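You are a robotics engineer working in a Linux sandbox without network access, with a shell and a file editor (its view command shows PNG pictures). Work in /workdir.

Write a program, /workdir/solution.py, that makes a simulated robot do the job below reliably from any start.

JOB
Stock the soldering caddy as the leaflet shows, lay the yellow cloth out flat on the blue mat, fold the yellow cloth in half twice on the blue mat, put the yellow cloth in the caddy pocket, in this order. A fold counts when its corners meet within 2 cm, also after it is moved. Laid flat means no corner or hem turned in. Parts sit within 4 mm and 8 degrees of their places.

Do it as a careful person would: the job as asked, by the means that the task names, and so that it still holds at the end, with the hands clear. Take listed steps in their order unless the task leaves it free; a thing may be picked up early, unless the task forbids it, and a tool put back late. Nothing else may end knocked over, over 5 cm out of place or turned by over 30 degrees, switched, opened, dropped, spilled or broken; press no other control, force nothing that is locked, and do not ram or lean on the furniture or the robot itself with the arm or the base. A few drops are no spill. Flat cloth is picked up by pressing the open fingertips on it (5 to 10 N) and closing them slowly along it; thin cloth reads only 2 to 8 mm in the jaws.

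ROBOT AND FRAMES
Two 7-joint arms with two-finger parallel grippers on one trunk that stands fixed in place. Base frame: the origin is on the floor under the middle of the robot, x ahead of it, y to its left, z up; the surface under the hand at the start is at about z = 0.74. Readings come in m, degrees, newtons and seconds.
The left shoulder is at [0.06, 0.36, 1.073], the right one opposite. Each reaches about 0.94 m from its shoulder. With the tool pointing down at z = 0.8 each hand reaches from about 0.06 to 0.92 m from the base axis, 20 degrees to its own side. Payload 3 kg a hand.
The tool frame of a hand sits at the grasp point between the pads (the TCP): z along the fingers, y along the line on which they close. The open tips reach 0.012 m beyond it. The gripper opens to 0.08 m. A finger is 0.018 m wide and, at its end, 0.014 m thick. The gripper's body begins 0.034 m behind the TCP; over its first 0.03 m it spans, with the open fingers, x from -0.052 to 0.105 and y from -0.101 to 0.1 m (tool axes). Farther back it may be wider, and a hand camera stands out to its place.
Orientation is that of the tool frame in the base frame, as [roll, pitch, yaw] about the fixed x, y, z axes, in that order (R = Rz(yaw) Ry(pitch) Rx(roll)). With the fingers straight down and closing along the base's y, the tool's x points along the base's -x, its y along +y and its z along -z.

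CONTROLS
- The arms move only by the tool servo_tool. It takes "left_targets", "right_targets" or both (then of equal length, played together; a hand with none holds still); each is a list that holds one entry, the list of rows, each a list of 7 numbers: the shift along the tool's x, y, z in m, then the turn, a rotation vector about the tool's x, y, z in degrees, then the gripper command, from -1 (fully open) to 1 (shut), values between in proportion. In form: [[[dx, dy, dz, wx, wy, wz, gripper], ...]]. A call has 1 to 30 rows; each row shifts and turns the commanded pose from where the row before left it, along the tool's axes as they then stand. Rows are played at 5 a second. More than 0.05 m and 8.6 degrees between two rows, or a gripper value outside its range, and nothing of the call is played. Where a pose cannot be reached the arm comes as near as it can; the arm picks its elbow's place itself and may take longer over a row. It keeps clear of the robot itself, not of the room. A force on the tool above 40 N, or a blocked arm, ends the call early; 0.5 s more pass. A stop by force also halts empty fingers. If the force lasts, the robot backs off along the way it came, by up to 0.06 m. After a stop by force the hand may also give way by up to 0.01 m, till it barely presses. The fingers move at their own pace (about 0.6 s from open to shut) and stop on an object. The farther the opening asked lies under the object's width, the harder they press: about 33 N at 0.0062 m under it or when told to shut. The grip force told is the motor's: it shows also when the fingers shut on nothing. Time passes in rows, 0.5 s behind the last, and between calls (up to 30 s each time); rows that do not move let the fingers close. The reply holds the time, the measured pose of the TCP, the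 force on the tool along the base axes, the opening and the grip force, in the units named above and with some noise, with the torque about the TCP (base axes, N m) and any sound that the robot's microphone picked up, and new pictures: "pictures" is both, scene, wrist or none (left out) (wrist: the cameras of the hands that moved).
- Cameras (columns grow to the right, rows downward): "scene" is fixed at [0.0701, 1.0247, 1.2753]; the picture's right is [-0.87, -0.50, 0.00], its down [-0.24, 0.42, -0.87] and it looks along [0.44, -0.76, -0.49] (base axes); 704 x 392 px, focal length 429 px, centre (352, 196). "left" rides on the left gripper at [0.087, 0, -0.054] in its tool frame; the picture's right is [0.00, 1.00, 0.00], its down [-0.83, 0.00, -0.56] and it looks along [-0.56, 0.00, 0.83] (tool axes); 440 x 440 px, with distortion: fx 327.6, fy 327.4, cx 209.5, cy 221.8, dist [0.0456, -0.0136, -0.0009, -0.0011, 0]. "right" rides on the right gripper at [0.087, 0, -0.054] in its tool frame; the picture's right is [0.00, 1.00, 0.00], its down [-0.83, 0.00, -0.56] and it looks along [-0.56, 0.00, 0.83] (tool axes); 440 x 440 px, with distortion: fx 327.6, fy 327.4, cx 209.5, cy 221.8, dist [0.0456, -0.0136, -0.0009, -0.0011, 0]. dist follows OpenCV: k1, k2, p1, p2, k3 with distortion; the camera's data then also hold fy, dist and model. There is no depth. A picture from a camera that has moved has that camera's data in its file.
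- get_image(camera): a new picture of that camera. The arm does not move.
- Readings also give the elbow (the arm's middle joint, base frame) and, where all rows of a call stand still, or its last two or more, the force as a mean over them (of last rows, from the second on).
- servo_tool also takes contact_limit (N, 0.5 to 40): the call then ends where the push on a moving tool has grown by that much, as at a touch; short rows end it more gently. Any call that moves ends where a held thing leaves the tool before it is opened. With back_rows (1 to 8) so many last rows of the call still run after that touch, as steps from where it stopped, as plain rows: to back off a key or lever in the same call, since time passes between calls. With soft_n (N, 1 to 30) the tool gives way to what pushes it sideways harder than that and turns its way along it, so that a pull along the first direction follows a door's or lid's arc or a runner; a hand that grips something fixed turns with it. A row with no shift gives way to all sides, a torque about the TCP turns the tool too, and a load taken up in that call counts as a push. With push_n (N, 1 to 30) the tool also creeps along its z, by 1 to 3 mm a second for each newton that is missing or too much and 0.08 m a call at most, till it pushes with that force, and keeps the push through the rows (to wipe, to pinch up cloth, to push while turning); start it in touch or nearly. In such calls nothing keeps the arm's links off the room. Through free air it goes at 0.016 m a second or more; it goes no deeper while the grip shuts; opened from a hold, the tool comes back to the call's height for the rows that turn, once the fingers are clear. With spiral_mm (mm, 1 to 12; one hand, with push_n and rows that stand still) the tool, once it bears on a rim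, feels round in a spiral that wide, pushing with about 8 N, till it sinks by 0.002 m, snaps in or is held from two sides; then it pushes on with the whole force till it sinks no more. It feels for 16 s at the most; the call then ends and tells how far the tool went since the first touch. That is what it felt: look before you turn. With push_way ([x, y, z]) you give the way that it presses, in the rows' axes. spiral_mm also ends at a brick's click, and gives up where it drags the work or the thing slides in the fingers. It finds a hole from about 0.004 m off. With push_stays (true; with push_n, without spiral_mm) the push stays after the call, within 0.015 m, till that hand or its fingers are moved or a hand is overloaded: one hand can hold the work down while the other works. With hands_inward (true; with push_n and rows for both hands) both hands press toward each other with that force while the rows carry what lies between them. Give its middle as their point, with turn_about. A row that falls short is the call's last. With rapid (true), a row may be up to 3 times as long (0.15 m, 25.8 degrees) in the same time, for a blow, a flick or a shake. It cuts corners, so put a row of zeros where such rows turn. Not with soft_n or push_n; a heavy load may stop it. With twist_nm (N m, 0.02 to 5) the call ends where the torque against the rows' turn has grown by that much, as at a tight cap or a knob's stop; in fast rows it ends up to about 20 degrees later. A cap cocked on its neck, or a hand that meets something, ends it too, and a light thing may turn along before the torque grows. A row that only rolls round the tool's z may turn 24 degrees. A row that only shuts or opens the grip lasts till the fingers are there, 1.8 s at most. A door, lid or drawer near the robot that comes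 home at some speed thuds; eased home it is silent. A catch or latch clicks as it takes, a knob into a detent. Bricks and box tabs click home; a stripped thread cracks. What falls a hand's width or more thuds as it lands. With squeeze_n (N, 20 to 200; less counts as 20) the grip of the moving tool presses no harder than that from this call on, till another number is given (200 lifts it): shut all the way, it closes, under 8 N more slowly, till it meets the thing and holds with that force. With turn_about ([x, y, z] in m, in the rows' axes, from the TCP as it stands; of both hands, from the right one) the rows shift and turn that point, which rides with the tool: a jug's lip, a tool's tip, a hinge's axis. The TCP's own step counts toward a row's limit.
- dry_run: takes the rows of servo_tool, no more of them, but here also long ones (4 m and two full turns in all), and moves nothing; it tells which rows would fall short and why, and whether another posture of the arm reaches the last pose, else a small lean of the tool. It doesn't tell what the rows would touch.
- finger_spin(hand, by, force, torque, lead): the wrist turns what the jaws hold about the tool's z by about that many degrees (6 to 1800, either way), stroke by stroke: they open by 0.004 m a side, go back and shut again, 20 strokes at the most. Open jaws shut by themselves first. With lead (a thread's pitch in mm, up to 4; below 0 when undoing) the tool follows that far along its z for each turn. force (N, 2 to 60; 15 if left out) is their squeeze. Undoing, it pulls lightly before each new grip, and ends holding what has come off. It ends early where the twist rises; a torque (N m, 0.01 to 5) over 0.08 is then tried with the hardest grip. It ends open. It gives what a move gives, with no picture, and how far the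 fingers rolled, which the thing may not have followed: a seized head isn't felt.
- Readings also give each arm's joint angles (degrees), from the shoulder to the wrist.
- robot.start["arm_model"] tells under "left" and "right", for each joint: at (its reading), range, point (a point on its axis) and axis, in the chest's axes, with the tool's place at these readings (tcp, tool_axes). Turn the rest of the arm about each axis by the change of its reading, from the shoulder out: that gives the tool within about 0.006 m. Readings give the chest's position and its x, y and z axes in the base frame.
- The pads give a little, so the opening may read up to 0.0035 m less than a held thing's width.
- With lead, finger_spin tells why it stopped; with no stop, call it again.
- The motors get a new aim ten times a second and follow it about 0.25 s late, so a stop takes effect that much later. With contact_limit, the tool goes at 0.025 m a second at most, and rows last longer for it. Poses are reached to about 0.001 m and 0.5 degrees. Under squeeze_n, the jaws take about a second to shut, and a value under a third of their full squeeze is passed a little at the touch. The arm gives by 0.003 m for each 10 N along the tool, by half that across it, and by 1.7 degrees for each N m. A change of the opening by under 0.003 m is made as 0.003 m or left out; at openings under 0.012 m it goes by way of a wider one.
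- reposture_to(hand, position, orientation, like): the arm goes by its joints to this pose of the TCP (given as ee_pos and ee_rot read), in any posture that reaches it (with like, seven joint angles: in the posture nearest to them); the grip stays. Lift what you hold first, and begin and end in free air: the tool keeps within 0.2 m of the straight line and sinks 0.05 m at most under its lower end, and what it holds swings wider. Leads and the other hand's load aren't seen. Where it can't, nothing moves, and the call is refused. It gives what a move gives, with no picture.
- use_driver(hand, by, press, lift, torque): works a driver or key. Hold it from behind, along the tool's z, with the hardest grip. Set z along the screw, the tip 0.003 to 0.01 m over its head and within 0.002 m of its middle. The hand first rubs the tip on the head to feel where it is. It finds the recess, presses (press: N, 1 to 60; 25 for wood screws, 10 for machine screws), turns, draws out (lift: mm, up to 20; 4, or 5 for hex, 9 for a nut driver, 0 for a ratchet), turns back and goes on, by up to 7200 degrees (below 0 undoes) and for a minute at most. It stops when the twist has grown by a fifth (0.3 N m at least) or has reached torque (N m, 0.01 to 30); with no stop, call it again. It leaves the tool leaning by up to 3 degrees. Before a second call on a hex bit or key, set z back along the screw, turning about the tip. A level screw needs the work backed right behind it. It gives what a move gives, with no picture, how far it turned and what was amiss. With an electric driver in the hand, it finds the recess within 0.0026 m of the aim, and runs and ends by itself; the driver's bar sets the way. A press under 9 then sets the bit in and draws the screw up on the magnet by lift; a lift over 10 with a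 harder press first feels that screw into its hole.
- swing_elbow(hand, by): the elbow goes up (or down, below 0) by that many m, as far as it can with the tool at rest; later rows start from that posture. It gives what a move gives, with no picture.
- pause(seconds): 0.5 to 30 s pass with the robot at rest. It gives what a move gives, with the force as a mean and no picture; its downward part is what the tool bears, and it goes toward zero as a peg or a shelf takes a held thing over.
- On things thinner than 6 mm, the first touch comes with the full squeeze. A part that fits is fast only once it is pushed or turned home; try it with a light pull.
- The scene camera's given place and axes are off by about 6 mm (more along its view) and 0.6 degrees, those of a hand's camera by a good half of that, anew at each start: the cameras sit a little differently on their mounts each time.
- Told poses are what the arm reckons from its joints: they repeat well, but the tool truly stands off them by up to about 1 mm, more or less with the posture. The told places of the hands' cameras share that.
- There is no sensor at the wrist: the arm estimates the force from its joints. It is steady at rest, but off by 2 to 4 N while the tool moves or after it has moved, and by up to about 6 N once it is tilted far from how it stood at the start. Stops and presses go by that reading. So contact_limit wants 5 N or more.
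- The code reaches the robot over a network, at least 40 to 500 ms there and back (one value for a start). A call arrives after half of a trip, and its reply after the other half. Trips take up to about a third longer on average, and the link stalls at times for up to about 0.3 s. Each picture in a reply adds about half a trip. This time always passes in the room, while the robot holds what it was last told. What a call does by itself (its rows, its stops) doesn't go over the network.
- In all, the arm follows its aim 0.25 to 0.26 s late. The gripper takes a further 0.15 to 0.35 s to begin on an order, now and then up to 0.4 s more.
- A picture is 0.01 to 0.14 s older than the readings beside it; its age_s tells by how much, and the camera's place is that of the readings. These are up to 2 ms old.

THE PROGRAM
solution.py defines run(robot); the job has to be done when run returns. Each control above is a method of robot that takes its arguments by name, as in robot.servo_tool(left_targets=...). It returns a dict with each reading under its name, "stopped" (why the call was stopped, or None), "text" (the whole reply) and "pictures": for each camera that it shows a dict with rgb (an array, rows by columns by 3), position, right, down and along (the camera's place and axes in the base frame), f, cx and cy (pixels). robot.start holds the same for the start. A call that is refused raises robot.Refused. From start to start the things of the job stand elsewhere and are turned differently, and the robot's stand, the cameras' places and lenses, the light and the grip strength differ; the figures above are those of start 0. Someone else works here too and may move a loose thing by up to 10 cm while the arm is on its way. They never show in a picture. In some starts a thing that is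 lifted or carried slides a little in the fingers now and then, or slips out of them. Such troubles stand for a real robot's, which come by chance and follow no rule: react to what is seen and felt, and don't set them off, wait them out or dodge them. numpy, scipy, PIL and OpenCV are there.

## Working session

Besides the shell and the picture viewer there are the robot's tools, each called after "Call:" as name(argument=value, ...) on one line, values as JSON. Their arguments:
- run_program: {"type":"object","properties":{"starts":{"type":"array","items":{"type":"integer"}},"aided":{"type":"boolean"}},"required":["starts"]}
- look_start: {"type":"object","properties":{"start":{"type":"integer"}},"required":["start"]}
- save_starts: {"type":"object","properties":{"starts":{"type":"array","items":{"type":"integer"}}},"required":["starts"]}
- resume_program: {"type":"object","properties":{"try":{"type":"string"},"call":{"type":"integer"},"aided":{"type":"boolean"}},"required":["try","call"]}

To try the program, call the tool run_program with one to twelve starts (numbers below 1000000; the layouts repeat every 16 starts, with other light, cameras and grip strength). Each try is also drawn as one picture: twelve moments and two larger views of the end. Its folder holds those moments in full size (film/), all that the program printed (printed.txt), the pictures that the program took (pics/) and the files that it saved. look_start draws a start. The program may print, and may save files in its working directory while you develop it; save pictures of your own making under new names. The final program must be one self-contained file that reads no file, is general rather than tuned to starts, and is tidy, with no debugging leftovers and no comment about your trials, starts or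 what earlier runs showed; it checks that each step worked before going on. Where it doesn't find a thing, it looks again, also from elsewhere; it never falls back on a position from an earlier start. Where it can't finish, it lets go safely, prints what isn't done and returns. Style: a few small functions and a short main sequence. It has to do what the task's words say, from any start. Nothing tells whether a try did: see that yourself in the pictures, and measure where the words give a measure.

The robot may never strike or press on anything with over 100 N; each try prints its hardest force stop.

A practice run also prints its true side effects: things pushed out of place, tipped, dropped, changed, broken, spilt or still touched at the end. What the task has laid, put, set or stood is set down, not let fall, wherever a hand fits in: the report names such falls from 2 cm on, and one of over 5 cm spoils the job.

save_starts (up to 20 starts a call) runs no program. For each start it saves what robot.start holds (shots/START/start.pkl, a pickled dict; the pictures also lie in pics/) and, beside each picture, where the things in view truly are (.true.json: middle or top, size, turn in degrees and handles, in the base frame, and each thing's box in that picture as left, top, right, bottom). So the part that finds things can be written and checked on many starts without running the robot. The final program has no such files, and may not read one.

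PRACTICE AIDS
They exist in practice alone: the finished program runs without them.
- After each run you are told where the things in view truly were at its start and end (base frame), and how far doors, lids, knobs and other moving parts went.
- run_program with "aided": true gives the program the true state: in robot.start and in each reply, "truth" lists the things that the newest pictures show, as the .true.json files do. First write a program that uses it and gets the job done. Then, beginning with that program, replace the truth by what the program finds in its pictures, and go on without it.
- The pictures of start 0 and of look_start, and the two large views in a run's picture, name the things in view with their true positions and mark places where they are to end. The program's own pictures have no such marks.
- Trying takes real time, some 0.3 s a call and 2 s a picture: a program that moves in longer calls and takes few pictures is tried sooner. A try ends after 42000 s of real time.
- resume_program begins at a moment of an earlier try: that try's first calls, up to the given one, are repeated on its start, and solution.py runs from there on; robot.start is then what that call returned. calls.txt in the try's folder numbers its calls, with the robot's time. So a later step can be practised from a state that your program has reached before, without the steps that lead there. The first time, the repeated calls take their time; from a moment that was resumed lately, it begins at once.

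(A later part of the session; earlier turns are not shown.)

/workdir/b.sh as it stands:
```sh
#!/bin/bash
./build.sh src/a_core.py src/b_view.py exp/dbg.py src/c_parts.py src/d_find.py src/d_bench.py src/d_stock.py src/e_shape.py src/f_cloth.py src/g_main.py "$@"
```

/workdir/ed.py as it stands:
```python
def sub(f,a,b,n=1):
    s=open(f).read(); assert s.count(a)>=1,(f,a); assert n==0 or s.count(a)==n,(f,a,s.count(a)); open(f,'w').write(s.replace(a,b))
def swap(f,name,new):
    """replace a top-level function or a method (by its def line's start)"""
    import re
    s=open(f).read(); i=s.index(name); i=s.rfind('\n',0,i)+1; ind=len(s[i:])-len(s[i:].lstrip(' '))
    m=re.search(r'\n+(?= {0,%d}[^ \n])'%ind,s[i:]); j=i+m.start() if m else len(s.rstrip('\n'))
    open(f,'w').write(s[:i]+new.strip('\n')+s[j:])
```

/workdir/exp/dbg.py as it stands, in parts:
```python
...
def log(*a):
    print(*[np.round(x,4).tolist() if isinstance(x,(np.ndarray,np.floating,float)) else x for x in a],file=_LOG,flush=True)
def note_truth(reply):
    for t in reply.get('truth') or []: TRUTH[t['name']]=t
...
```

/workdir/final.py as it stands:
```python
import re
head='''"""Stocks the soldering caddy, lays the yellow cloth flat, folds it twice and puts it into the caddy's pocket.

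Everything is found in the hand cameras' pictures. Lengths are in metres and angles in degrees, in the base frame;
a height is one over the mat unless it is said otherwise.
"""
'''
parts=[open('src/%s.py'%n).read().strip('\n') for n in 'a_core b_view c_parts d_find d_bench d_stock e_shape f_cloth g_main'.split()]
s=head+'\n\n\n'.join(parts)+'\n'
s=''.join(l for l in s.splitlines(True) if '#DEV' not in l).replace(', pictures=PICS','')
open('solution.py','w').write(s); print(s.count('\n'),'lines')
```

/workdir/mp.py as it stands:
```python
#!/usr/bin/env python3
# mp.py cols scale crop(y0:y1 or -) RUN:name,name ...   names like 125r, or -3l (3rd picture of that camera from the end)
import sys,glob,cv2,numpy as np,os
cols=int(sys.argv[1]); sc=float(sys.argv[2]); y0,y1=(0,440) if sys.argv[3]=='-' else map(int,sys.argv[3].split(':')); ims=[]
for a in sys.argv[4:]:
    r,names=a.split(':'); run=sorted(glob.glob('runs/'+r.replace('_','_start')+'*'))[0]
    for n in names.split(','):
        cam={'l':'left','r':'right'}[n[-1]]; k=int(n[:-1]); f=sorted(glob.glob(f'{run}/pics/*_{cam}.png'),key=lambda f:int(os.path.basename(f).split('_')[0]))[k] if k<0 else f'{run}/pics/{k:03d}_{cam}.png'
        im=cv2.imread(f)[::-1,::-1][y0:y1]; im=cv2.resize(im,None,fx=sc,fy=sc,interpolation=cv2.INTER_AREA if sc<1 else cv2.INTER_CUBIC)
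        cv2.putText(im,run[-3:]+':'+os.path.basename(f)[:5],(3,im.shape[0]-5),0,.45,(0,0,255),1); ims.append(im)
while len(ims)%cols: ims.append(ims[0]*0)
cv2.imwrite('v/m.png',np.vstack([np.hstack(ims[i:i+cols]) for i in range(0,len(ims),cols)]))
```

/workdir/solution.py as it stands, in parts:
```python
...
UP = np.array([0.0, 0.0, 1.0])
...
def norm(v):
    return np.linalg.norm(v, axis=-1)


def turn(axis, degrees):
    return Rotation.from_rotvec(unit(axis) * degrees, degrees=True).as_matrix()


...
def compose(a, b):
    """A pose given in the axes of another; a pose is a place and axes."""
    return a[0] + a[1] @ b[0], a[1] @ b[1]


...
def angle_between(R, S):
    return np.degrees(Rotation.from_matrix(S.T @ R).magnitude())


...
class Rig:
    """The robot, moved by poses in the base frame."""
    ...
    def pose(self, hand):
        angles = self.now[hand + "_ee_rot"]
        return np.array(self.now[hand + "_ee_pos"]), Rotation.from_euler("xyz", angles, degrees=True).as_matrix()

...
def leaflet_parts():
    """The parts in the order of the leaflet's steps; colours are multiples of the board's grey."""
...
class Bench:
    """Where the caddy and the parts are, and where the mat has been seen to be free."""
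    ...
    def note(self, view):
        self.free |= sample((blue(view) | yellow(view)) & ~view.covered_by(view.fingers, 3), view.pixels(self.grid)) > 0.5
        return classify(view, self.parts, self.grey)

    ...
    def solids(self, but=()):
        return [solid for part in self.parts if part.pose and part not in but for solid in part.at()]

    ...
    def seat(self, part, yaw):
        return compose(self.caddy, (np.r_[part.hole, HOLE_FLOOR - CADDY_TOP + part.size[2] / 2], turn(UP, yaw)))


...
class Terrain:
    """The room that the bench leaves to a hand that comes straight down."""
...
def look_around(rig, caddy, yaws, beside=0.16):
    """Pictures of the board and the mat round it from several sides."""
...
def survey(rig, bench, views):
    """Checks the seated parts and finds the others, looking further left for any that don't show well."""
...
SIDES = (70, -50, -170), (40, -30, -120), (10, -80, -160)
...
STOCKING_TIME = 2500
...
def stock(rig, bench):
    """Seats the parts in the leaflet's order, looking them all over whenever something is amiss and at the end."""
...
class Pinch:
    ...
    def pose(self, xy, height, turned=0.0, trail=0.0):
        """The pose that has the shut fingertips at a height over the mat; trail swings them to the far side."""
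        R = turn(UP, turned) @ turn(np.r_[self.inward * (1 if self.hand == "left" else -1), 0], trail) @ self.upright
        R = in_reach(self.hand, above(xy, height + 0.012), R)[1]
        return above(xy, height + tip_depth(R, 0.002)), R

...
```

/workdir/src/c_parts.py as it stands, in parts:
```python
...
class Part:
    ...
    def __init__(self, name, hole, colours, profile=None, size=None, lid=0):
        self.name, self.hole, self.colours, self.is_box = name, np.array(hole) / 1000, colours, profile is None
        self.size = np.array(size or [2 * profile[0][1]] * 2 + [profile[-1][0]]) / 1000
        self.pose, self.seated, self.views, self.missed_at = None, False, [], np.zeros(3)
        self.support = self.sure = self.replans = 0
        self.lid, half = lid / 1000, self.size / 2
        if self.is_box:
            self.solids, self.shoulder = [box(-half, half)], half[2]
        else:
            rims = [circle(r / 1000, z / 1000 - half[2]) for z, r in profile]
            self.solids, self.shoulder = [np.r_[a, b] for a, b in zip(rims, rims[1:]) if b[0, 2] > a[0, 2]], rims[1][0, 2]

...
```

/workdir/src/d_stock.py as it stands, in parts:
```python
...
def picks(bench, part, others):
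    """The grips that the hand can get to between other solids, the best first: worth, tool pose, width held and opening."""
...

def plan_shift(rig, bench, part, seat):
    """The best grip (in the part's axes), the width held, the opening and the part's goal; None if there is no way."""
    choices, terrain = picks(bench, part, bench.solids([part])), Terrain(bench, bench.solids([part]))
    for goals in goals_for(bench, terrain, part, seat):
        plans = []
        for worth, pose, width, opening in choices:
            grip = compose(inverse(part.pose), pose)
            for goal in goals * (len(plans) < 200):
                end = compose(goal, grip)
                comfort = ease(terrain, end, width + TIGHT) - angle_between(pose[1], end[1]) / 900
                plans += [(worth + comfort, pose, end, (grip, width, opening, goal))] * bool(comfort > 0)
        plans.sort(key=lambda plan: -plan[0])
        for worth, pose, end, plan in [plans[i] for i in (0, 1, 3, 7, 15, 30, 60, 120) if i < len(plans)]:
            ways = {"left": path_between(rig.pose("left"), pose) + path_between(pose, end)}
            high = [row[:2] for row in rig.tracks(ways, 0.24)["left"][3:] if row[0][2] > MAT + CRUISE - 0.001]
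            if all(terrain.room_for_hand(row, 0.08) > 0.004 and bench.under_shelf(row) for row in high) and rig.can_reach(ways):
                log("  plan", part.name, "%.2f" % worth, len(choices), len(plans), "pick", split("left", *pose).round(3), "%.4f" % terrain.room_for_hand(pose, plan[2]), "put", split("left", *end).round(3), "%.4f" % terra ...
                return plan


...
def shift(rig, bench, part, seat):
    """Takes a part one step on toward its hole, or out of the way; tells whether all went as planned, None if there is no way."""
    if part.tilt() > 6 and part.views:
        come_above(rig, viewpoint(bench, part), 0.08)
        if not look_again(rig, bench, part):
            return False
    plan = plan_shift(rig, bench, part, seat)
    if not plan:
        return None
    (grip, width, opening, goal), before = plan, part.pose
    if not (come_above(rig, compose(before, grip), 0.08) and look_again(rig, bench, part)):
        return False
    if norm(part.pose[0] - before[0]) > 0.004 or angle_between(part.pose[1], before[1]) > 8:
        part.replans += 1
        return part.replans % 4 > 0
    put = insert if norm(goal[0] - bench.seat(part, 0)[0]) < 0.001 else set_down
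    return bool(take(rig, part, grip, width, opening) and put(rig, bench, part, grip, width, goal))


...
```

```bash
cd /workdir && for s in 913 917; do echo "=========== $s"; grep -an "" runs/061_start$s/log.txt | awk '/== braid box/{f=1} f' | head -75 | cut -c1-250; done
```

```text
=========== 913
58:== braid box t 206.0 real 259
59:   braid box again 0.73 moved [-0.1 -0.4  0. ] gone [] at [0.359, 0.429, 0.749] tilt 90
60:  top braid box [0.326, -0.326, -0.014, 0.014] 0.7416
61:  plan braid box 4.86 44 212 pick [0.346, 0.418, 0.758, -9.273, 11.79, 38.185] 0.0210 put [0.461, 0.709, 0.758, -9.273, 11.79, 38.185] 0.1140 w [0.048, 0.06]
62:   braid box again 0.82 moved [0.  0.4 0. ] gone [] at [0.359, 0.429, 0.749] tilt 90
63:  top braid box [0.337, -0.337, -0.017, 0.017] 1.0536
64:  gripped 0.0480 t 223.5 real 277 | l [0.3462, 0.4187, 0.7579] F [0.0, 1.2, 0.2] w 0.0467
65:  in hand 0.90 foot [1.9, 1.2, -1.0] turn [0.1, -1.8, -0.3] w 0.0467
66:   braid box held at [0.475, 0.719, 0.798] tilt 90
67:  STOP 232.7 stopped in row 3 (left hand): the force on the tool changed by as much as was asked; the c
68:  down 0.0027 t 232.7 real 291 | l [0.4611, 0.7084, 0.7576] F [-0.7, 0.5, 2.4] w 0.0467
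69:== braid box t 236.7 real 295
70:  plan braid box 3.92 88 140 pick [0.461, 0.709, 0.759, 30.91, -39.301, -141.815] 0.0392 put [0.434, 0.669, 0.783, -40.0, 0.0, -90.0] 0.1110 w [0.048, 0.06]
71:  SHORT 244.9 {'left': [0.001, -0.0, 0.002, -1.951, 2.294, 6.341]}
72:  SHORT 246.1 {'left': [0.001, 0.001, 0.002, -1.464, 2.204, 5.529]}
73:  SHORT 247.1 {'left': [0.002, 0.001, 0.003, -1.872, 2.116, 4.171]}
74:  SHORT 250.2 {'left': [-0.108, 0.17, -0.095, 19.808, -18.162, 23.682]}
75:  unwind left [-88.5, -12.0, 74.2, 126.3, 17.2, 45.2, -194.4] [-1.7, -3.3, -10.4, 126.8, -0.5, 43.5, -181.8]
76:  top braid box [-0.321, 0.321, 0.004, -0.004] 0
77:   braid box survey 0.62 at [0.475, 0.718, 0.75] tilt 89
78:   mask bottle survey 0.66 at [0.407, 0.532, 0.779] tilt 2
79:   tinner pot survey 0.65 at [0.532, 0.527, 0.766] tilt 24
80:   paste jar survey 0.70 at [0.518, 0.407, 0.775] tilt 1
81:== braid box t 268.6 real 325
82:   braid box again 0.54 moved [ 0.1  0.1 -0.6] gone [] at [0.476, 0.718, 0.749] tilt 90
83:  top braid box [0.345, -0.345, -0.016, 0.016] 0.3174
84:  plan braid box 3.93 88 140 pick [0.462, 0.708, 0.758, 34.485, -42.846, -141.171] 0.0280 put [0.434, 0.669, 0.783, -35.0, 0.0, -90.0] 0.1110 w [0.048, 0.06]
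85:  unwind left [-131.5, 48.0, 81.2, 142.1, -148.7, 30.7, -74.8] [-134.2, 59.8, 82.2, 143.9, -145.7, 36.9, -87.6]
86:   braid box again 0.83 moved [-1.6  0.6  0. ] gone [] at [0.474, 0.719, 0.749] tilt 90
87:  top braid box [0.348, -0.348, -0.018, 0.018] 0.6461
88:  unwind left [-99.6, 61.5, 106.0, 122.1, -70.7, 86.5, -93.5] [-26.2, -5.2, 9.6, 127.8, -10.7, 48.7, -130.4]
89:  top braid box [-0.612, 0.612, 0.016, -0.016] 0
90:   braid box survey 0.43 at [0.476, 0.717, 0.749] tilt 90
91:   mask bottle survey 0.65 at [0.407, 0.532, 0.778] tilt 2
92:   tinner pot survey 0.68 at [0.532, 0.527, 0.766] tilt 23
93:   paste jar survey 0.72 at [0.518, 0.407, 0.775] tilt 1
94:== braid box t 315.9 real 370
95:   braid box again 0.63 moved [-0.6  0.9  0. ] gone [] at [0.476, 0.718, 0.749] tilt 90
96:  top braid box [0.346, -0.346, -0.013, 0.013] 0.5957
97:  plan braid box 3.93 88 140 pick [0.462, 0.707, 0.758, 34.557, -42.788, -141.074] 0.0304 put [0.434, 0.669, 0.783, -35.0, 0.0, -90.0] 0.1110 w [0.048, 0.06]
98:  unwind left [-132.3, 51.0, 81.7, 142.9, -147.4, 32.7, -78.5] [-133.7, 57.8, 82.2, 143.9, -145.7, 36.4, -85.7]
99:   braid box again 0.81 moved [-0.6 -0.1  0. ] gone [] at [0.475, 0.718, 0.749] tilt 90
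100:  top braid box [0.356, -0.356, -0.018, 0.018] 0.9285
101:  unwind left [-96.2, 60.0, 103.2, 121.1, -67.4, 76.1, -131.4] [-6.9, -3.2, -6.1, 126.5, -2.4, 44.0, -171.6]
102:  top braid box [-0.005, 0.005, -0.26, 0.26] 0
103:   braid box survey 0.62 at [0.476, 0.717, 0.752] tilt 82
104:   mask bottle survey 0.64 at [0.407, 0.532, 0.778] tilt 2
105:   tinner pot survey 0.60 at [0.532, 0.527, 0.765] tilt 23
106:   paste jar survey 0.65 at [0.517, 0.406, 0.776] tilt 1
107:== braid box t 361.2 real 412
108:   braid box again 0.46 moved [-0.2  1.3 -3.1] gone [] at [0.475, 0.718, 0.749] tilt 90
109:  top braid box [0.345, -0.345, -0.014, 0.014] 0.2547
110:  plan braid box 3.93 88 140 pick [0.462, 0.708, 0.758, 34.585, -42.766, -141.038] 0.0304 put [0.434, 0.669, 0.783, -35.0, 0.0, -90.0] 0.1110 w [0.048, 0.06]
111:  unwind left [-129.3, 41.1, 80.3, 141.3, -150.9, 28.5, -66.8] [-133.7, 59.3, 82.2, 144.0, -145.7, 37.8, -87.0]
112:   braid box again 0.82 moved [-1.6  0.2  0. ] gone [] at [0.474, 0.719, 0.749] tilt 90
113:  top braid box [0.349, -0.349, -0.021, 0.021] 0.5858
114:  unwind left [-94.4, 63.6, 103.8, 121.0, -68.8, 77.5, -139.9] [1.2, -3.3, -13.2, 126.8, -0.3, 43.4, -181.9]
115:  top braid box [-0.002, 0.002, -0.393, 0.393] 0
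116:   braid box survey 0.63 at [0.475, 0.718, 0.749] tilt 88
117:   mask bottle survey 0.66 at [0.407, 0.532, 0.779] tilt 2
118:   tinner pot survey 0.64 at [0.532, 0.527, 0.765] tilt 24
119:   paste jar survey 0.71 at [0.517, 0.406, 0.775] tilt 1
120:== braid box t 407.7 real 457
121:   braid box again 0.52 moved [ 0.2 -0.2 -0.4] gone [] at [0.475, 0.718, 0.749] tilt 90
122:  top braid box [0.345, -0.345, -0.015, 0.015] 0.3912
123:  plan braid box 3.93 88 140 pick [0.462, 0.707, 0.758, 34.729, -42.648, -140.844] 0.0292 put [0.434, 0.669, 0.783, -35.0, 0.0, -90.0] 0.1110 w [0.048, 0.06]
124:  unwind left [-129.3, 40.0, 80.3, 141.1, -151.2, 27.6, -65.4] [-133.7, 57.9, 82.3, 143.8, -145.8, 36.7, -85.8]
125:   braid box again 0.81 moved [-1.6  0.4  0. ] gone [] at [0.474, 0.719, 0.749] tilt 90
126:  top braid box [0.347, -0.347, -0.017, 0.017] 0.7209
127:  unwind left [-98.9, 62.7, 106.2, 121.9, -71.6, 87.5, -92.7] [-28.0, -5.4, 11.6, 128.0, -10.6, 48.2, -129.8]
128:  top braid box [-0.604, 0.604, 0.019, -0.019] 0
129:   braid box survey 0.43 at [0.476, 0.717, 0.749] tilt 90
130:   mask bottle survey 0.67 at [0.407, 0.532, 0.776] tilt 0
131:   tinner pot survey 0.68 at [0.532, 0.527, 0.765] tilt 24
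132:   paste jar survey 0.71 at [0.518, 0.406, 0.774] tilt 1
=========== 917
71:== braid box t 211.4 real 255
72:  plan braid box 4.85 102 38 pick [0.356, 0.384, 0.793, 0.0, -0.0, -87.918] 0.0650 put [0.462, 0.173, 0.797, 0.0, -0.0, -0.094] 0.0084 w [0.048, 0.06]
73:   braid box again 0.89 moved [-0.3  0.1  0. ] gone [] at [0.355, 0.384, 0.776] tilt 0
74:  top braid box [0.132, -0.132, -0.0, 0.0] 0.1677
75:  gripped 0.0480 t 223.8 real 269 | l [0.3555, 0.3836, 0.7923] F [-2.2, 0.5, 1.7] w 0.0473
76:  STOP 226.5 stopped in row 4 (left hand): the held thing left the tool; the commanded pose is now the 
77:  unwind left [19.6, -35.1, -29.0, 171.4, -24.5, 43.0, -72.1] [-41.3, -41.8, 47.1, 170.0, 40.0, 48.9, -117.4]
78:  in hand 0.09 foot [-0.0, 0.1, -0.3] turn [-0.0, 0.0, 0.0] w 0.0
79:   braid box held at [0.358, 0.378, 0.918] tilt 0
80:  unwind left [-41.1, -17.2, 38.4, 137.8, 12.9, 43.6, -181.1] [12.8, -13.9, -14.1, 137.9, -7.4, 43.0, -166.6]
81:  top braid box [-0.058, 0.058, 0.062, -0.062] 0
82:   braid box survey 0.35 at [0.27, 0.197, 0.749] tilt 90
83:   mask bottle survey 0.84 at [0.539, 0.323, 0.786] tilt 0
84:   tinner pot survey 0.73 at [0.332, 0.277, 0.762] tilt 15
85:   paste jar survey 0.88 at [0.482, 0.383, 0.772] tilt 0
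86:  FURTHER ['braid box']
87:  top braid box [0.171, -0.171, -0.059, 0.059] 0.0036
88:   braid box survey 0.35 at [0.268, 0.395, 0.749] tilt 90
89:== braid box t 261.2 real 311
90:   braid box again 0.00 moved [-0.  0.  0.] gone [] at [0.268, 0.395, 0.749] tilt 90
91:  top braid box [-0.036, 0.036, 0.013, -0.013] 0.1152
92:  plan braid box 4.50 18 200 pick [0.285, 0.394, 0.758, 0.151, 14.999, -0.575] 0.0200 put [0.481, 0.539, 0.758, 0.151, 14.999, -0.575] 0.0300 w [0.048, 0.06]
93:   braid box again 0.00 moved [ 0. -0.  0.] gone ['braid box'] at [0.268, 0.395, 0.749] tilt 90
94:  top braid box [-0.024, 0.024, 0.002, -0.002] 0.0429
95:   mask bottle survey 0.84 at [0.539, 0.323, 0.786] tilt 0
96:   tinner pot survey 0.71 at [0.333, 0.277, 0.762] tilt 15
97:   paste jar survey 0.88 at [0.482, 0.383, 0.772] tilt 0
98:  FURTHER ['braid box']
99:  top braid box [0.18, -0.18, -0.063, 0.063] 0
100:   braid box survey 0.38 at [0.269, 0.394, 0.749] tilt 90
101:== braid box t 298.6 real 352
102:   braid box again 0.00 moved [-0.  0.  0.] gone [] at [0.269, 0.394, 0.749] tilt 90
103:  top braid box [-0.028, 0.028, 0.009, -0.009] 0.1172
104:  plan braid box 4.50 18 202 pick [0.286, 0.394, 0.758, -0.13, 14.999, 0.495] 0.0172 put [0.481, 0.54, 0.758, -0.13, 14.999, 0.495] 0.0320 w [0.048, 0.06]
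105:   braid box again 0.00 moved [0. 0. 0.] gone [] at [0.269, 0.394, 0.749] tilt 90
106:  top braid box [-0.027, 0.027, -0.001, 0.001] 0.0606
107:  top braid box [-0.721, 0.721, 0.217, -0.217] 0
108:   braid box survey 0.27 at [0.404, 0.245, 0.759] tilt 90
109:   mask bottle survey 0.85 at [0.539, 0.323, 0.786] tilt 0
110:   tinner pot survey 0.72 at [0.332, 0.277, 0.762] tilt 15
111:   paste jar survey 0.88 at [0.482, 0.383, 0.772] tilt 0
112:  FURTHER ['braid box']
113:  top braid box [0.062, -0.062, 0.289, -0.289] 0.5036
114:   braid box survey 0.36 at [0.27, 0.393, 0.749] tilt 90
115:== braid box t 339.3 real 397
116:   braid box again 0.00 moved [-0. -0.  0.] gone [] at [0.27, 0.392, 0.749] tilt 90
117:  top braid box [-0.015, 0.015, -0.011, 0.011] 0.2772
118:  top braid box [-0.043, 0.043, 0.044, -0.044] 0
119:   braid box survey 0.34 at [0.27, 0.196, 0.749] tilt 90
120:   mask bottle survey 0.84 at [0.539, 0.323, 0.786] tilt 0
121:   tinner pot survey 0.73 at [0.332, 0.277, 0.762] tilt 15
122:   paste jar survey 0.86 at [0.482, 0.383, 0.772] tilt 0
123:  FURTHER ['braid box']
124:  top braid box [0.213, -0.213, -0.067, 0.067] 0.0011
125:   braid box survey 0.36 at [0.269, 0.395, 0.749] tilt 90
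126:== braid box t 377.8 real 437
127:   braid box again 0.00 moved [-0. -0.  0.] gone [] at [0.269, 0.395, 0.749] tilt 90
128:  top braid box [-0.032, 0.032, 0.011, -0.011] 0.1472
129:  plan braid box 4.50 18 209 pick [0.286, 0.394, 0.758, 0.017, 15.0, -0.065] 0.0160 put [0.481, 0.539, 0.758, 0.017, 15.0, -0.065] 0.0316 w [0.048, 0.06]
130:   braid box again 0.00 moved [ 0. -0.  0.] gone [] at [0.269, 0.394, 0.749] tilt 90
131:  top braid box [-0.026, 0.026, 0.002, -0.002] 0.0834
132:   mask bottle survey 0.85 at [0.539, 0.323, 0.786] tilt 0
133:   tinner pot survey 0.73 at [0.332, 0.277, 0.762] tilt 15
134:   paste jar survey 0.88 at [0.482, 0.383, 0.772] tilt 0
135:  FURTHER ['braid box']
136:  top braid box [0.223, -0.223, -0.063, 0.063] 0
137:   braid box survey 0.38 at [0.268, 0.394, 0.749] tilt 90
138:== braid box t 419.0 real 486
139:   braid box again 0.00 moved [0. 0. 0.] gone [] at [0.268, 0.394, 0.749] tilt 90
140:  top braid box [-0.029, 0.029, 0.012, -0.012] 0.1598
141:  plan braid box 4.50 18 208 pick [0.285, 0.394, 0.758, -0.009, 15.0, 0.035] 0.0168 put [0.481, 0.54, 0.758, -0.009, 15.0, 0.035] 0.0320 w [0.048, 0.06]
142:   braid box again 0.00 moved [0. 0. 0.] gone [] at [0.268, 0.394, 0.749] tilt 90
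143:  top braid box [-0.032, 0.032, 0.001, -0.001] 0.1015
144:  top braid box [0.0, -0.0, -0.032, 0.032] 0
145:   braid box survey 0.43 at [0.285, 0.161, 0.766] tilt 0
```

```bash
cd /workdir && cp src/d_stock.py src/d_stock_061.py && cp src/c_parts.py src/c_parts_061.py && sed -n 10,19p src/c_parts.py && cat > /tmp/e.py <<'E'
from ed import *
c,d='src/c_parts.py','src/d_stock.py'
sub(c,"        self.support = self.sure = self.replans = 0\n","        self.support = self.sure = self.replans = 0\n        self.tried = []\n")
sub(d,'''def plan_shift(rig, bench, part, seat):''','''def tried_out(part, pose):
    """Whether the hand has gone for the part in about this pose three times already."""
    return sum(norm(pose[0] - p) < 0.03 and angle_between(pose[1], R) < 35 for p, R in part.tried) >= 3


def plan_shift(rig, bench, part, seat):''')
sub(d,'''    choices, terrain = picks(bench, part, bench.solids([part])), Terrain(bench, bench.solids([part]))
''','''    choices = [pick for pick in picks(bench, part, bench.solids([part])) if not tried_out(part, pick[1])]
    terrain = Terrain(bench, bench.solids([part]))
''')
sub(d,'''    if not plan:
        return None
    (grip, width, opening, goal), before = plan, part.pose
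''','''    if not plan:
        part.tried.clear()
        return None
    (grip, width, opening, goal), before = plan, part.pose
    part.tried.append(compose(before, grip))
''')
E
PYTHONPATH=. python3 /tmp/e.py && python3 final.py && python3 lint.py && cp solution.py final_v4.py
grep -a "^caddy" runs/061_start913/log.txt; grep -ac "plan braid box" runs/061_start913/log.txt; grep -ac "gripped" runs/061_start913/log.txt; awk '$2>231 && $2<241' runs/061_start913/calls.txt
python3 - <<'E'
import glob,re,collections,numpy as np
for f in sorted(glob.glob('/workdir/runs/061_start*/log.txt')+glob.glob('/workdir/runs/05[12]_start*/log.txt')):
    P=[(m[1],np.array(eval(m[2]))) for m in re.finditer(r'  plan ([a-z ]+) [\d.-]+ \d+ \d+ pick (\[.*?\])',open(f,errors='ignore').read())]
    n=max(sum(a==b and np.linalg.norm(p[:3]-q[:3])<.03 and np.linalg.norm(p[3:]-q[3:])<35 for b,q in P[:i]) for i,(a,p) in enumerate(P))
    if n>=2: print(f[14:26],'most earlier tries of one grip',n)
E
./mp.py 4 0.9 - 061_919:-1r 061_912:-1r 061_922:-1r 061_920:-1r
```

```text
    """

    def __init__(self, name, hole, colours, profile=None, size=None, lid=0):
        self.name, self.hole, self.colours, self.is_box = name, np.array(hole) / 1000, colours, profile is None
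        self.size = np.array(size or [2 * profile[0][1]] * 2 + [profile[-1][0]]) / 1000
        self.pose, self.seated, self.views, self.missed_at = None, False, [], np.zeros(3)
        self.support = self.sure = self.replans = 0
        self.lid, half = lid / 1000, self.size / 2
        if self.is_box:
            self.solids, self.shoulder = [box(-half, half)], half[2]
2012 lines
unused globals []
unused methods []
unused attrs set()
twice []
long []
dev ['log(', 'log('] False
caddy [0.5337, 0.3042, 0.7721] -0.0983 [0.0001, 0.002, 0.0004, 0.0006, 0.0033, -0.0024]
50
5
102 232.7 s servo_tool
103 234.4 s servo_tool
104 236.7 s servo_tool
105 237.8 s dry_run
051_start784 most earlier tries of one grip 2
052_start801 most earlier tries of one grip 17
052_start810 most earlier tries of one grip 2
061_start913 most earlier tries of one grip 48
061_start917 most earlier tries of one grip 38
```

View /workdir/v/m.png

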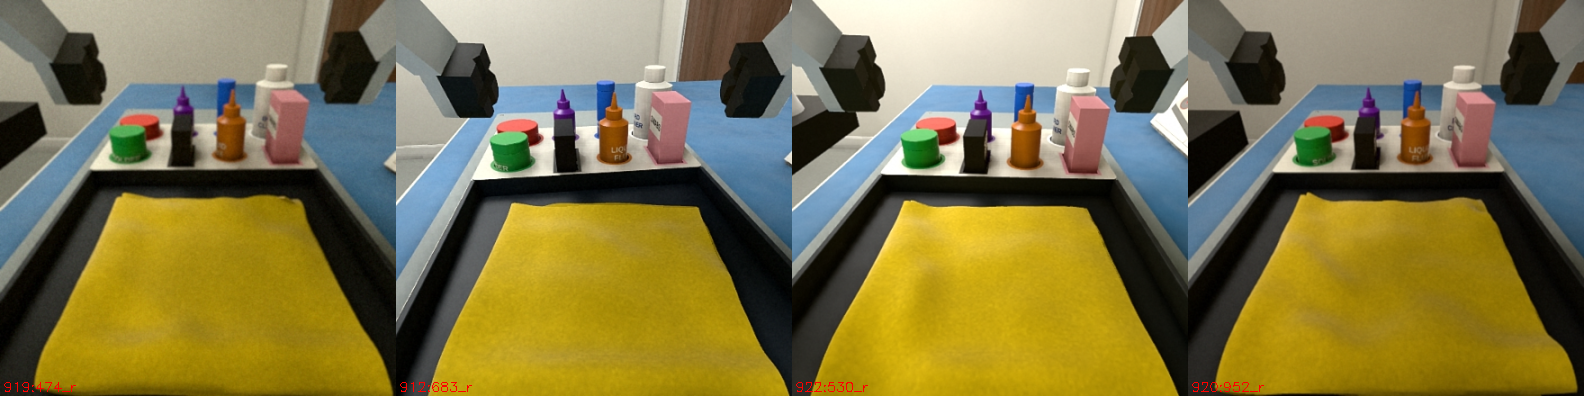

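```bash
cd /workdir; cmp solution.py final_v4.py && echo same; wc -l solution.py; diff final_v3.py final_v4.py; cat exp/r11.py; cat exp/e33.py; cat b.sh
```

```text
same
2012 solution.py
447a448
>         self.tried = []
977a979,983
> def tried_out(part, pose):
>     """Whether the hand has gone for the part in about this pose three times already."""
>     return sum(norm(pose[0] - p) < 0.03 and angle_between(pose[1], R) < 35 for p, R in part.tried) >= 3
> 
> 
980c986,987
<     choices, terrain = picks(bench, part, bench.solids([part])), Terrain(bench, bench.solids([part]))
---
>     choices = [pick for pick in picks(bench, part, bench.solids([part])) if not tried_out(part, pick[1])]
>     terrain = Terrain(bench, bench.solids([part]))
1115a1123
>         part.tried.clear()
1117a1126
>     part.tried.append(compose(before, grip))
PICS='none'
def run(robot):
    global STOCKING_TIME
    rig=Rig(robot); note_truth(robot.start); STOCKING_TIME=rig.now['t']+400
    caddy=(np.array([0.53572,0.25477,0.77198]),turn(UP,0.067)); rig.mount['left']=np.array([-0.00138679,0.00292559,-0.00069377,0.00062715,-0.00096394,0.00701213])
    parts=leaflet_parts(); views=look_around(rig,caddy,SIDES[0]); bench=Bench(caddy,parts,views)
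    for p in parts[:4]: p.pose,p.seated=bench.seat(p,90),True
    survey(rig,bench,[bench.note(v) for v in views])
    try: stock(rig,bench); print('stocked',rig.now['t'])
    except Unfinished as e: print(e,rig.now['t'])
PICS='none'; CUT=1798933080
def _guarded(f,late):
    def g(*a,**k):
        if CUT+late<_time.time()<CUT+3600: log('CUT',a[0].now['t']); raise RuntimeError('cut off by my own practice timer')
        return f(*a,**k)
    return g
Rig.view=_guarded(Rig.view,0); Rig.play=_guarded(Rig.play,150)
_stow=stow_cloth
def stow_cloth(rig,bench):
    say(rig,'STOCKED',[]); _stow(rig,bench); say(rig,'DONE',[])
#!/bin/bash
./build.sh src/a_core.py src/b_view.py exp/dbg.py src/c_parts.py src/d_find.py src/d_bench.py src/d_stock.py src/e_shape.py src/f_cloth.py src/g_main.py "$@"
```

```bash
cd /workdir; cut=$(date -u -d '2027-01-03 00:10:00' +%s); echo $cut; cat > exp/r12.py <<EOF
PICS='none'; CUT=$cut
def _guarded(f,late):
    def g(*a,**k):
        if CUT+late<_time.time()<CUT+3600: log('CUT',a[0].now['t']); raise RuntimeError('cut off by my own practice timer')
        return f(*a,**k)
    return g
Rig.view=_guarded(Rig.view,0); Rig.play=_guarded(Rig.play,60)
def run(robot):
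    global STOCKING_TIME
    rig=Rig(robot); note_truth(robot.start); STOCKING_TIME=rig.now['t']+500
    caddy=(np.array([0.5337,0.3042,0.7721]),turn(UP,-0.0983)); rig.mount['left']=np.array([0.0001,0.002,0.0004,0.0006,0.0033,-0.0024])
    parts=leaflet_parts(); views=look_around(rig,caddy,SIDES[0]); bench=Bench(caddy,parts,views)
    for p in parts[:4]: p.pose,p.seated=bench.seat(p,90),True
    survey(rig,bench,[bench.note(v) for v in views])
    try: stock(rig,bench); print('stocked',rig.now['t'])
    except Unfinished as e: print(e,rig.now['t'])
EOF
grep -n "_time" exp/dbg.py | head -3; grep -n "tried_out" src/*.py; ./b.sh exp/r12.py; python3 -c "import ast;ast.parse(open('solution.py').read());print('ok')"; sed -n 975,1010p final_v4.py; sed -n 1105,1150p final_v4.py
```

```text
1798935000
1:import time as _time, os as _os
2:_T0=_time.time()
14:    log(tag, 't',n['t'], 'real %.0f'%(_time.time()-_T0), *[f"| {h[0]} {n[h+'_ee_pos']} F {n[h+'_ft_force']} w {n[h+'_grip_width']}" for h in hands])
src/d_stock.py:201:def tried_out(part, pose):
src/d_stock.py:208:    choices = [pick for pick in picks(bench, part, bench.solids([part])) if not tried_out(part, pick[1])]
2125 solution.py
ok
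    """Straight up, across at a safe height, and straight down."""
    return [(above(start[0], max(CRUISE, start[0][2] - MAT)), start[1]), (above(end[0], CRUISE), end[1]), end]


def tried_out(part, pose):
    """Whether the hand has gone for the part in about this pose three times already."""
    return sum(norm(pose[0] - p) < 0.03 and angle_between(pose[1], R) < 35 for p, R in part.tried) >= 3


def plan_shift(rig, bench, part, seat):
    """The best grip (in the part's axes), the width held, the opening and the part's goal; None if there is no way."""
    choices = [pick for pick in picks(bench, part, bench.solids([part])) if not tried_out(part, pick[1])]
    terrain = Terrain(bench, bench.solids([part]))
    for goals in goals_for(bench, terrain, part, seat):
        plans = []
        for worth, pose, width, opening in choices:
            grip = compose(inverse(part.pose), pose)
            for goal in goals * (len(plans) < 200):
                end = compose(goal, grip)
                comfort = ease(terrain, end, width + TIGHT) - angle_between(pose[1], end[1]) / 900
                plans += [(worth + comfort, pose, end, (grip, width, opening, goal))] * bool(comfort > 0)
        plans.sort(key=lambda plan: -plan[0])
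        for worth, pose, end, plan in [plans[i] for i in (0, 1, 3, 7, 15, 30, 60, 120) if i < len(plans)]:
            ways = {"left": path_between(rig.pose("left"), pose) + path_between(pose, end)}
            high = [row[:2] for row in rig.tracks(ways, 0.24)["left"][3:] if row[0][2] > MAT + CRUISE - 0.001]
            if all(terrain.room_for_hand(row, 0.08) > 0.004 and bench.under_shelf(row) for row in high) and rig.can_reach(ways):
                return plan


# ---------------------------------------------------------------- stocking: moving a part

def come_above(rig, pose, opening):
    ways = path_between(rig.pose("left"), pose)[:2]
    arrived = rig.go({"left": [ways[0], (*ways[1], opening)]})
    rig.unwind("left")
    return arrived
    part.pose = goal
    return short < 0.009


def viewpoint(bench, part):
    """A pose from which the left camera has a close look at a part."""
    poses = [in_reach("left", above(part.pose[0][:2] - toward(-30) * back, CRUISE), tool(-30)) for back in (0.03, 0.07, 0.11, 0.2)]
    return next(filter(bench.under_shelf, poses), poses[-1])


def shift(rig, bench, part, seat):
    """Takes a part one step on toward its hole, or out of the way; tells whether all went as planned, None if there is no way."""
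    if part.tilt() > 6 and part.views:
        come_above(rig, viewpoint(bench, part), 0.08)
        if not look_again(rig, bench, part):
            return False
    plan = plan_shift(rig, bench, part, seat)
    if not plan:
        part.tried.clear()
        return None
    (grip, width, opening, goal), before = plan, part.pose
    part.tried.append(compose(before, grip))
    if not (come_above(rig, compose(before, grip), 0.08) and look_again(rig, bench, part)):
        return False
    if norm(part.pose[0] - before[0]) > 0.004 or angle_between(part.pose[1], before[1]) > 8:
        part.replans += 1
        return part.replans % 4 > 0
    put = insert if norm(goal[0] - bench.seat(part, 0)[0]) < 0.001 else set_down
    return bool(take(rig, part, grip, width, opening) and put(rig, bench, part, grip, width, goal))


def advance(rig, bench, aside):
    """Takes the next part of the leaflet a step on, after moving aside what is in its way or would be boxed in."""
    loose = [part for part in bench.parts if not part.seated]
    if not (loose and loose[0].pose):
        return False
    others = [part for part in loose[1:] if part.pose and part not in aside]
    early = [part for part in others if part.tilt() > 45 and boxed_in(bench, part)]
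    for part in early + loose[:1] + sorted(others, key=lambda other: norm(other.pose[0] - loose[0].pose[0])):
        done = shift(rig, bench, part, part is loose[0])
        if done is not None:
            aside += [part] * (not part.views)
            return done
    aside.clear()
```

Call:
resume_program(try="061_start913", call=104)

```text
start 913: the program crashed; ended at 579 s after 155 calls; force stops 0; side effects: none; picture: runs/062_start913/film.png
truly, at the start (base frame, m): cleaner bottle middle [0.62, 0.485, 0.796], turned 93.0 degrees; flux bottle middle [0.615, 0.404, 0.79], turned -68.0 degrees; solder paste jar middle [0.519, 0.408, 0.772], turned -146.0 degrees; solder tube middle [0.556, 0.461, 0.789], turned -54.0 degrees; tip tinner pot middle [0.533, 0.529, 0.765], turned -121.0 degrees; solder mask bottle middle [0.408, 0.534, 0.776], turned 127.0 degrees; swab box middle [0.638, 0.538, 0.778], turned 165.0 degrees; braid box middle [0.36, 0.431, 0.749], turned -52.0 degrees; yellow cloth middle [0.592, -0.141, 0.757], its own corners [[0.702, -0.122, 0.744], [0.647, -0.193, 0.741], [0.547, -0.156, 0.741], [0.551, -0.037, 0.741]], 28% lying open; blue mat top [0.745, 0.195, 0.74], turned 90.0 degrees; caddy pocket top [0.535, 0.141, 0.754], turned -90.0 degrees; soldering caddy middle [0.535, 0.204, 0.761], turned -90.0 degrees; caddy board middle [0.535, 0.27, 0.75], turned -90.0 degrees; caddy leaflet middle [0.872, 0.161, 0.873], turned -104.0 degrees
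truly, at the end (base frame, m): cleaner bottle middle [0.612, 0.336, 0.8], turned 124.0 degrees; flux bottle middle [0.561, 0.276, 0.794], turned -95.0 degrees; solder paste jar middle [0.519, 0.408, 0.772], turned -145.0 degrees; solder tube middle [0.561, 0.337, 0.793], turned -55.0 degrees; tip tinner pot middle [0.435, 0.601, 0.757], turned -119.0 degrees; swab box middle [0.613, 0.274, 0.792], turned 90.0 degrees; yellow cloth middle [0.592, -0.141, 0.757], its own corners [[0.702, -0.122, 0.744], [0.647, -0.193, 0.741], [0.547, -0.156, 0.741], [0.551, -0.037, 0.741]], 28% lying open; blue mat top [0.745, 0.195, 0.74], turned 90.0 degrees; caddy pocket top [0.535, 0.141, 0.754], turned -90.0 degrees; brown carton left bottom flap middle [0.435, -0.67, 0.748], turned to 0.0 degrees (shut 90.0, open 0.0); brown carton front bottom flap middle [0.431, -0.705, 0.742], turned to 0.0 degrees (shut 90.0, open 0.0); brown carton left wall middle [0.515, -0.67, 0.748], turned to 2.0 degrees (shut 90.0, open 0.0); brown carton middle [0.515, -0.705, 0.742], turned -90.0 degrees; logger box middle [0.475, -0.51, 0.76], turned -87.0 degrees; brown carton left top flap middle [0.595, -0.67, 0.748], turned to 0.0 degrees (shut 90.0, open 0.0); caddy board middle [0.535, 0.27, 0.75], turned -90.0 degrees
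truly, parts that move: brown carton left bottom flap turns from 90 (shut) to 0 (open) degrees: 0 at the start, 0 to 0 on the way, 0 at the end; brown carton left wall turns from 90 (shut) to 0 (open) degrees: 2 at the start, 2 to 2 on the way, 2 at the end; brown carton left top flap turns from 90 (shut) to 0 (open) degrees: 0 at the start, 0 to 0 on the way, 0 at the end; brown carton back bottom flap turns from 90 (shut) to 0 (open) degrees: 0 at the start, 0 to 0 on the way, 0 at the end; brown carton front bottom flap turns from 90 (shut) to 0 (open) degrees: 0 at the start, 0 to 0 on the way, 0 at the end
Traceback (most recent call last):
  File "solution.py", line 2122, in run
    try: stock(rig,bench); print('stocked',rig.now['t'])
         ~~~~~^^^^^^^^^^^
  File "solution.py", line 1211, in stock
    if not advance(rig, bench, aside):
           ~~~~~~~^^^^^^^^^^^^^^^^^^^
  File "solution.py", line 1200, in advance
    done = shift(rig, bench, part, part is loose[0])
  File "solution.py", line 1182, in shift
    if not (come_above(rig, compose(before, grip), 0.08) and look_again(rig, bench, part)):
                                                             ~~~~~~~~~~^^^^^^^^^^^^^^^^^^
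  File "solution.py", line 914, in look_again
    views, before = [bench.note(rig.view("left")), *part.views], part.pose
                                ~~~~~~~~^^^^^^^^
  File "solution.py", line 2111, in g
    if CUT+late<_time.time()<CUT+3600: log('CUT',a[0].now['t']); raise RuntimeError('cut off by my own practice timer')
                                                                 ^^^^^^^^^^^^^^^^^^^^^^^^^^^^^^^^^^^^^^^^^^^^^^^^^^^^^^
RuntimeError: cut off by my own practice timer
```

```bash
cd /workdir; cp final_v4.py solution.py; cat runs/062_start913/printed.txt | cut -c1-200 | tail -50; cut -c1-150 runs/062_start913/calls.txt | tail -55
```

```text
Traceback (most recent call last):
  File "solution.py", line 2122, in run
    try: stock(rig,bench); print('stocked',rig.now['t'])
         ~~~~~^^^^^^^^^^^
  File "solution.py", line 1211, in stock
    if not advance(rig, bench, aside):
           ~~~~~~~^^^^^^^^^^^^^^^^^^^
  File "solution.py", line 1200, in advance
    done = shift(rig, bench, part, part is loose[0])
  File "solution.py", line 1182, in shift
    if not (come_above(rig, compose(before, grip), 0.08) and look_again(rig, bench, part)):
                                                             ~~~~~~~~~~^^^^^^^^^^^^^^^^^^
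  File "solution.py", line 914, in look_again
    views, before = [bench.note(rig.view("left")), *part.views], part.pose
                                ~~~~~~~~^^^^^^^^
  File "solution.py", line 2111, in g
    if CUT+late<_time.time()<CUT+3600: log('CUT',a[0].now['t']); raise RuntimeError('cut off by my own practice timer')
                                                                 ^^^^^^^^^^^^^^^^^^^^^^^^^^^^^^^^^^^^^^^^^^^^^^^^^^^^^^
RuntimeError: cut off by my own practice timer
205 463.6 s get_image
206 465.1 s servo_tool
207 467.3 s servo_tool
208 469.0 s servo_tool
209 471.3 s servo_tool
210 472.3 s dry_run
211 474.4 s servo_tool
212 474.7 s get_image
213 476.5 s servo_tool
214 478.4 s servo_tool
215 480.7 s servo_tool
216 482.5 s servo_tool
217 487.0 s servo_tool
218 489.1 s reposture_to
219 490.7 s servo_tool
220 491.0 s get_image
221 492.7 s servo_tool
222 494.1 s servo_tool
223 501.0 s servo_tool
224 502.7 s servo_tool
225 504.8 s servo_tool
226 508.2 s dry_run
227 511.9 s servo_tool
228 514.4 s reposture_to
229 514.8 s get_image
230 517.0 s servo_tool
231 518.6 s servo_tool
232 521.8 s servo_tool
233 523.4 s servo_tool
234 526.7 s servo_tool
235 528.4 s reposture_to
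236 530.1 s servo_tool
237 530.4 s get_image
238 532.0 s servo_tool
239 534.2 s servo_tool
240 536.1 s servo_tool
241 538.4 s servo_tool
242 541.2 s servo_tool
243 541.5 s get_image
244 543.6 s dry_run
245 547.2 s servo_tool
246 547.6 s get_image
247 549.6 s servo_tool
248 551.4 s servo_tool
249 554.0 s servo_tool
250 555.7 s servo_tool
251 558.1 s servo_tool
252 560.1 s servo_tool
253 560.5 s get_image
254 562.2 s servo_tool
255 564.6 s servo_tool
256 566.5 s servo_tool
257 568.8 s servo_tool
258 574.7 s dry_run
259 578.9 s servo_tool
```

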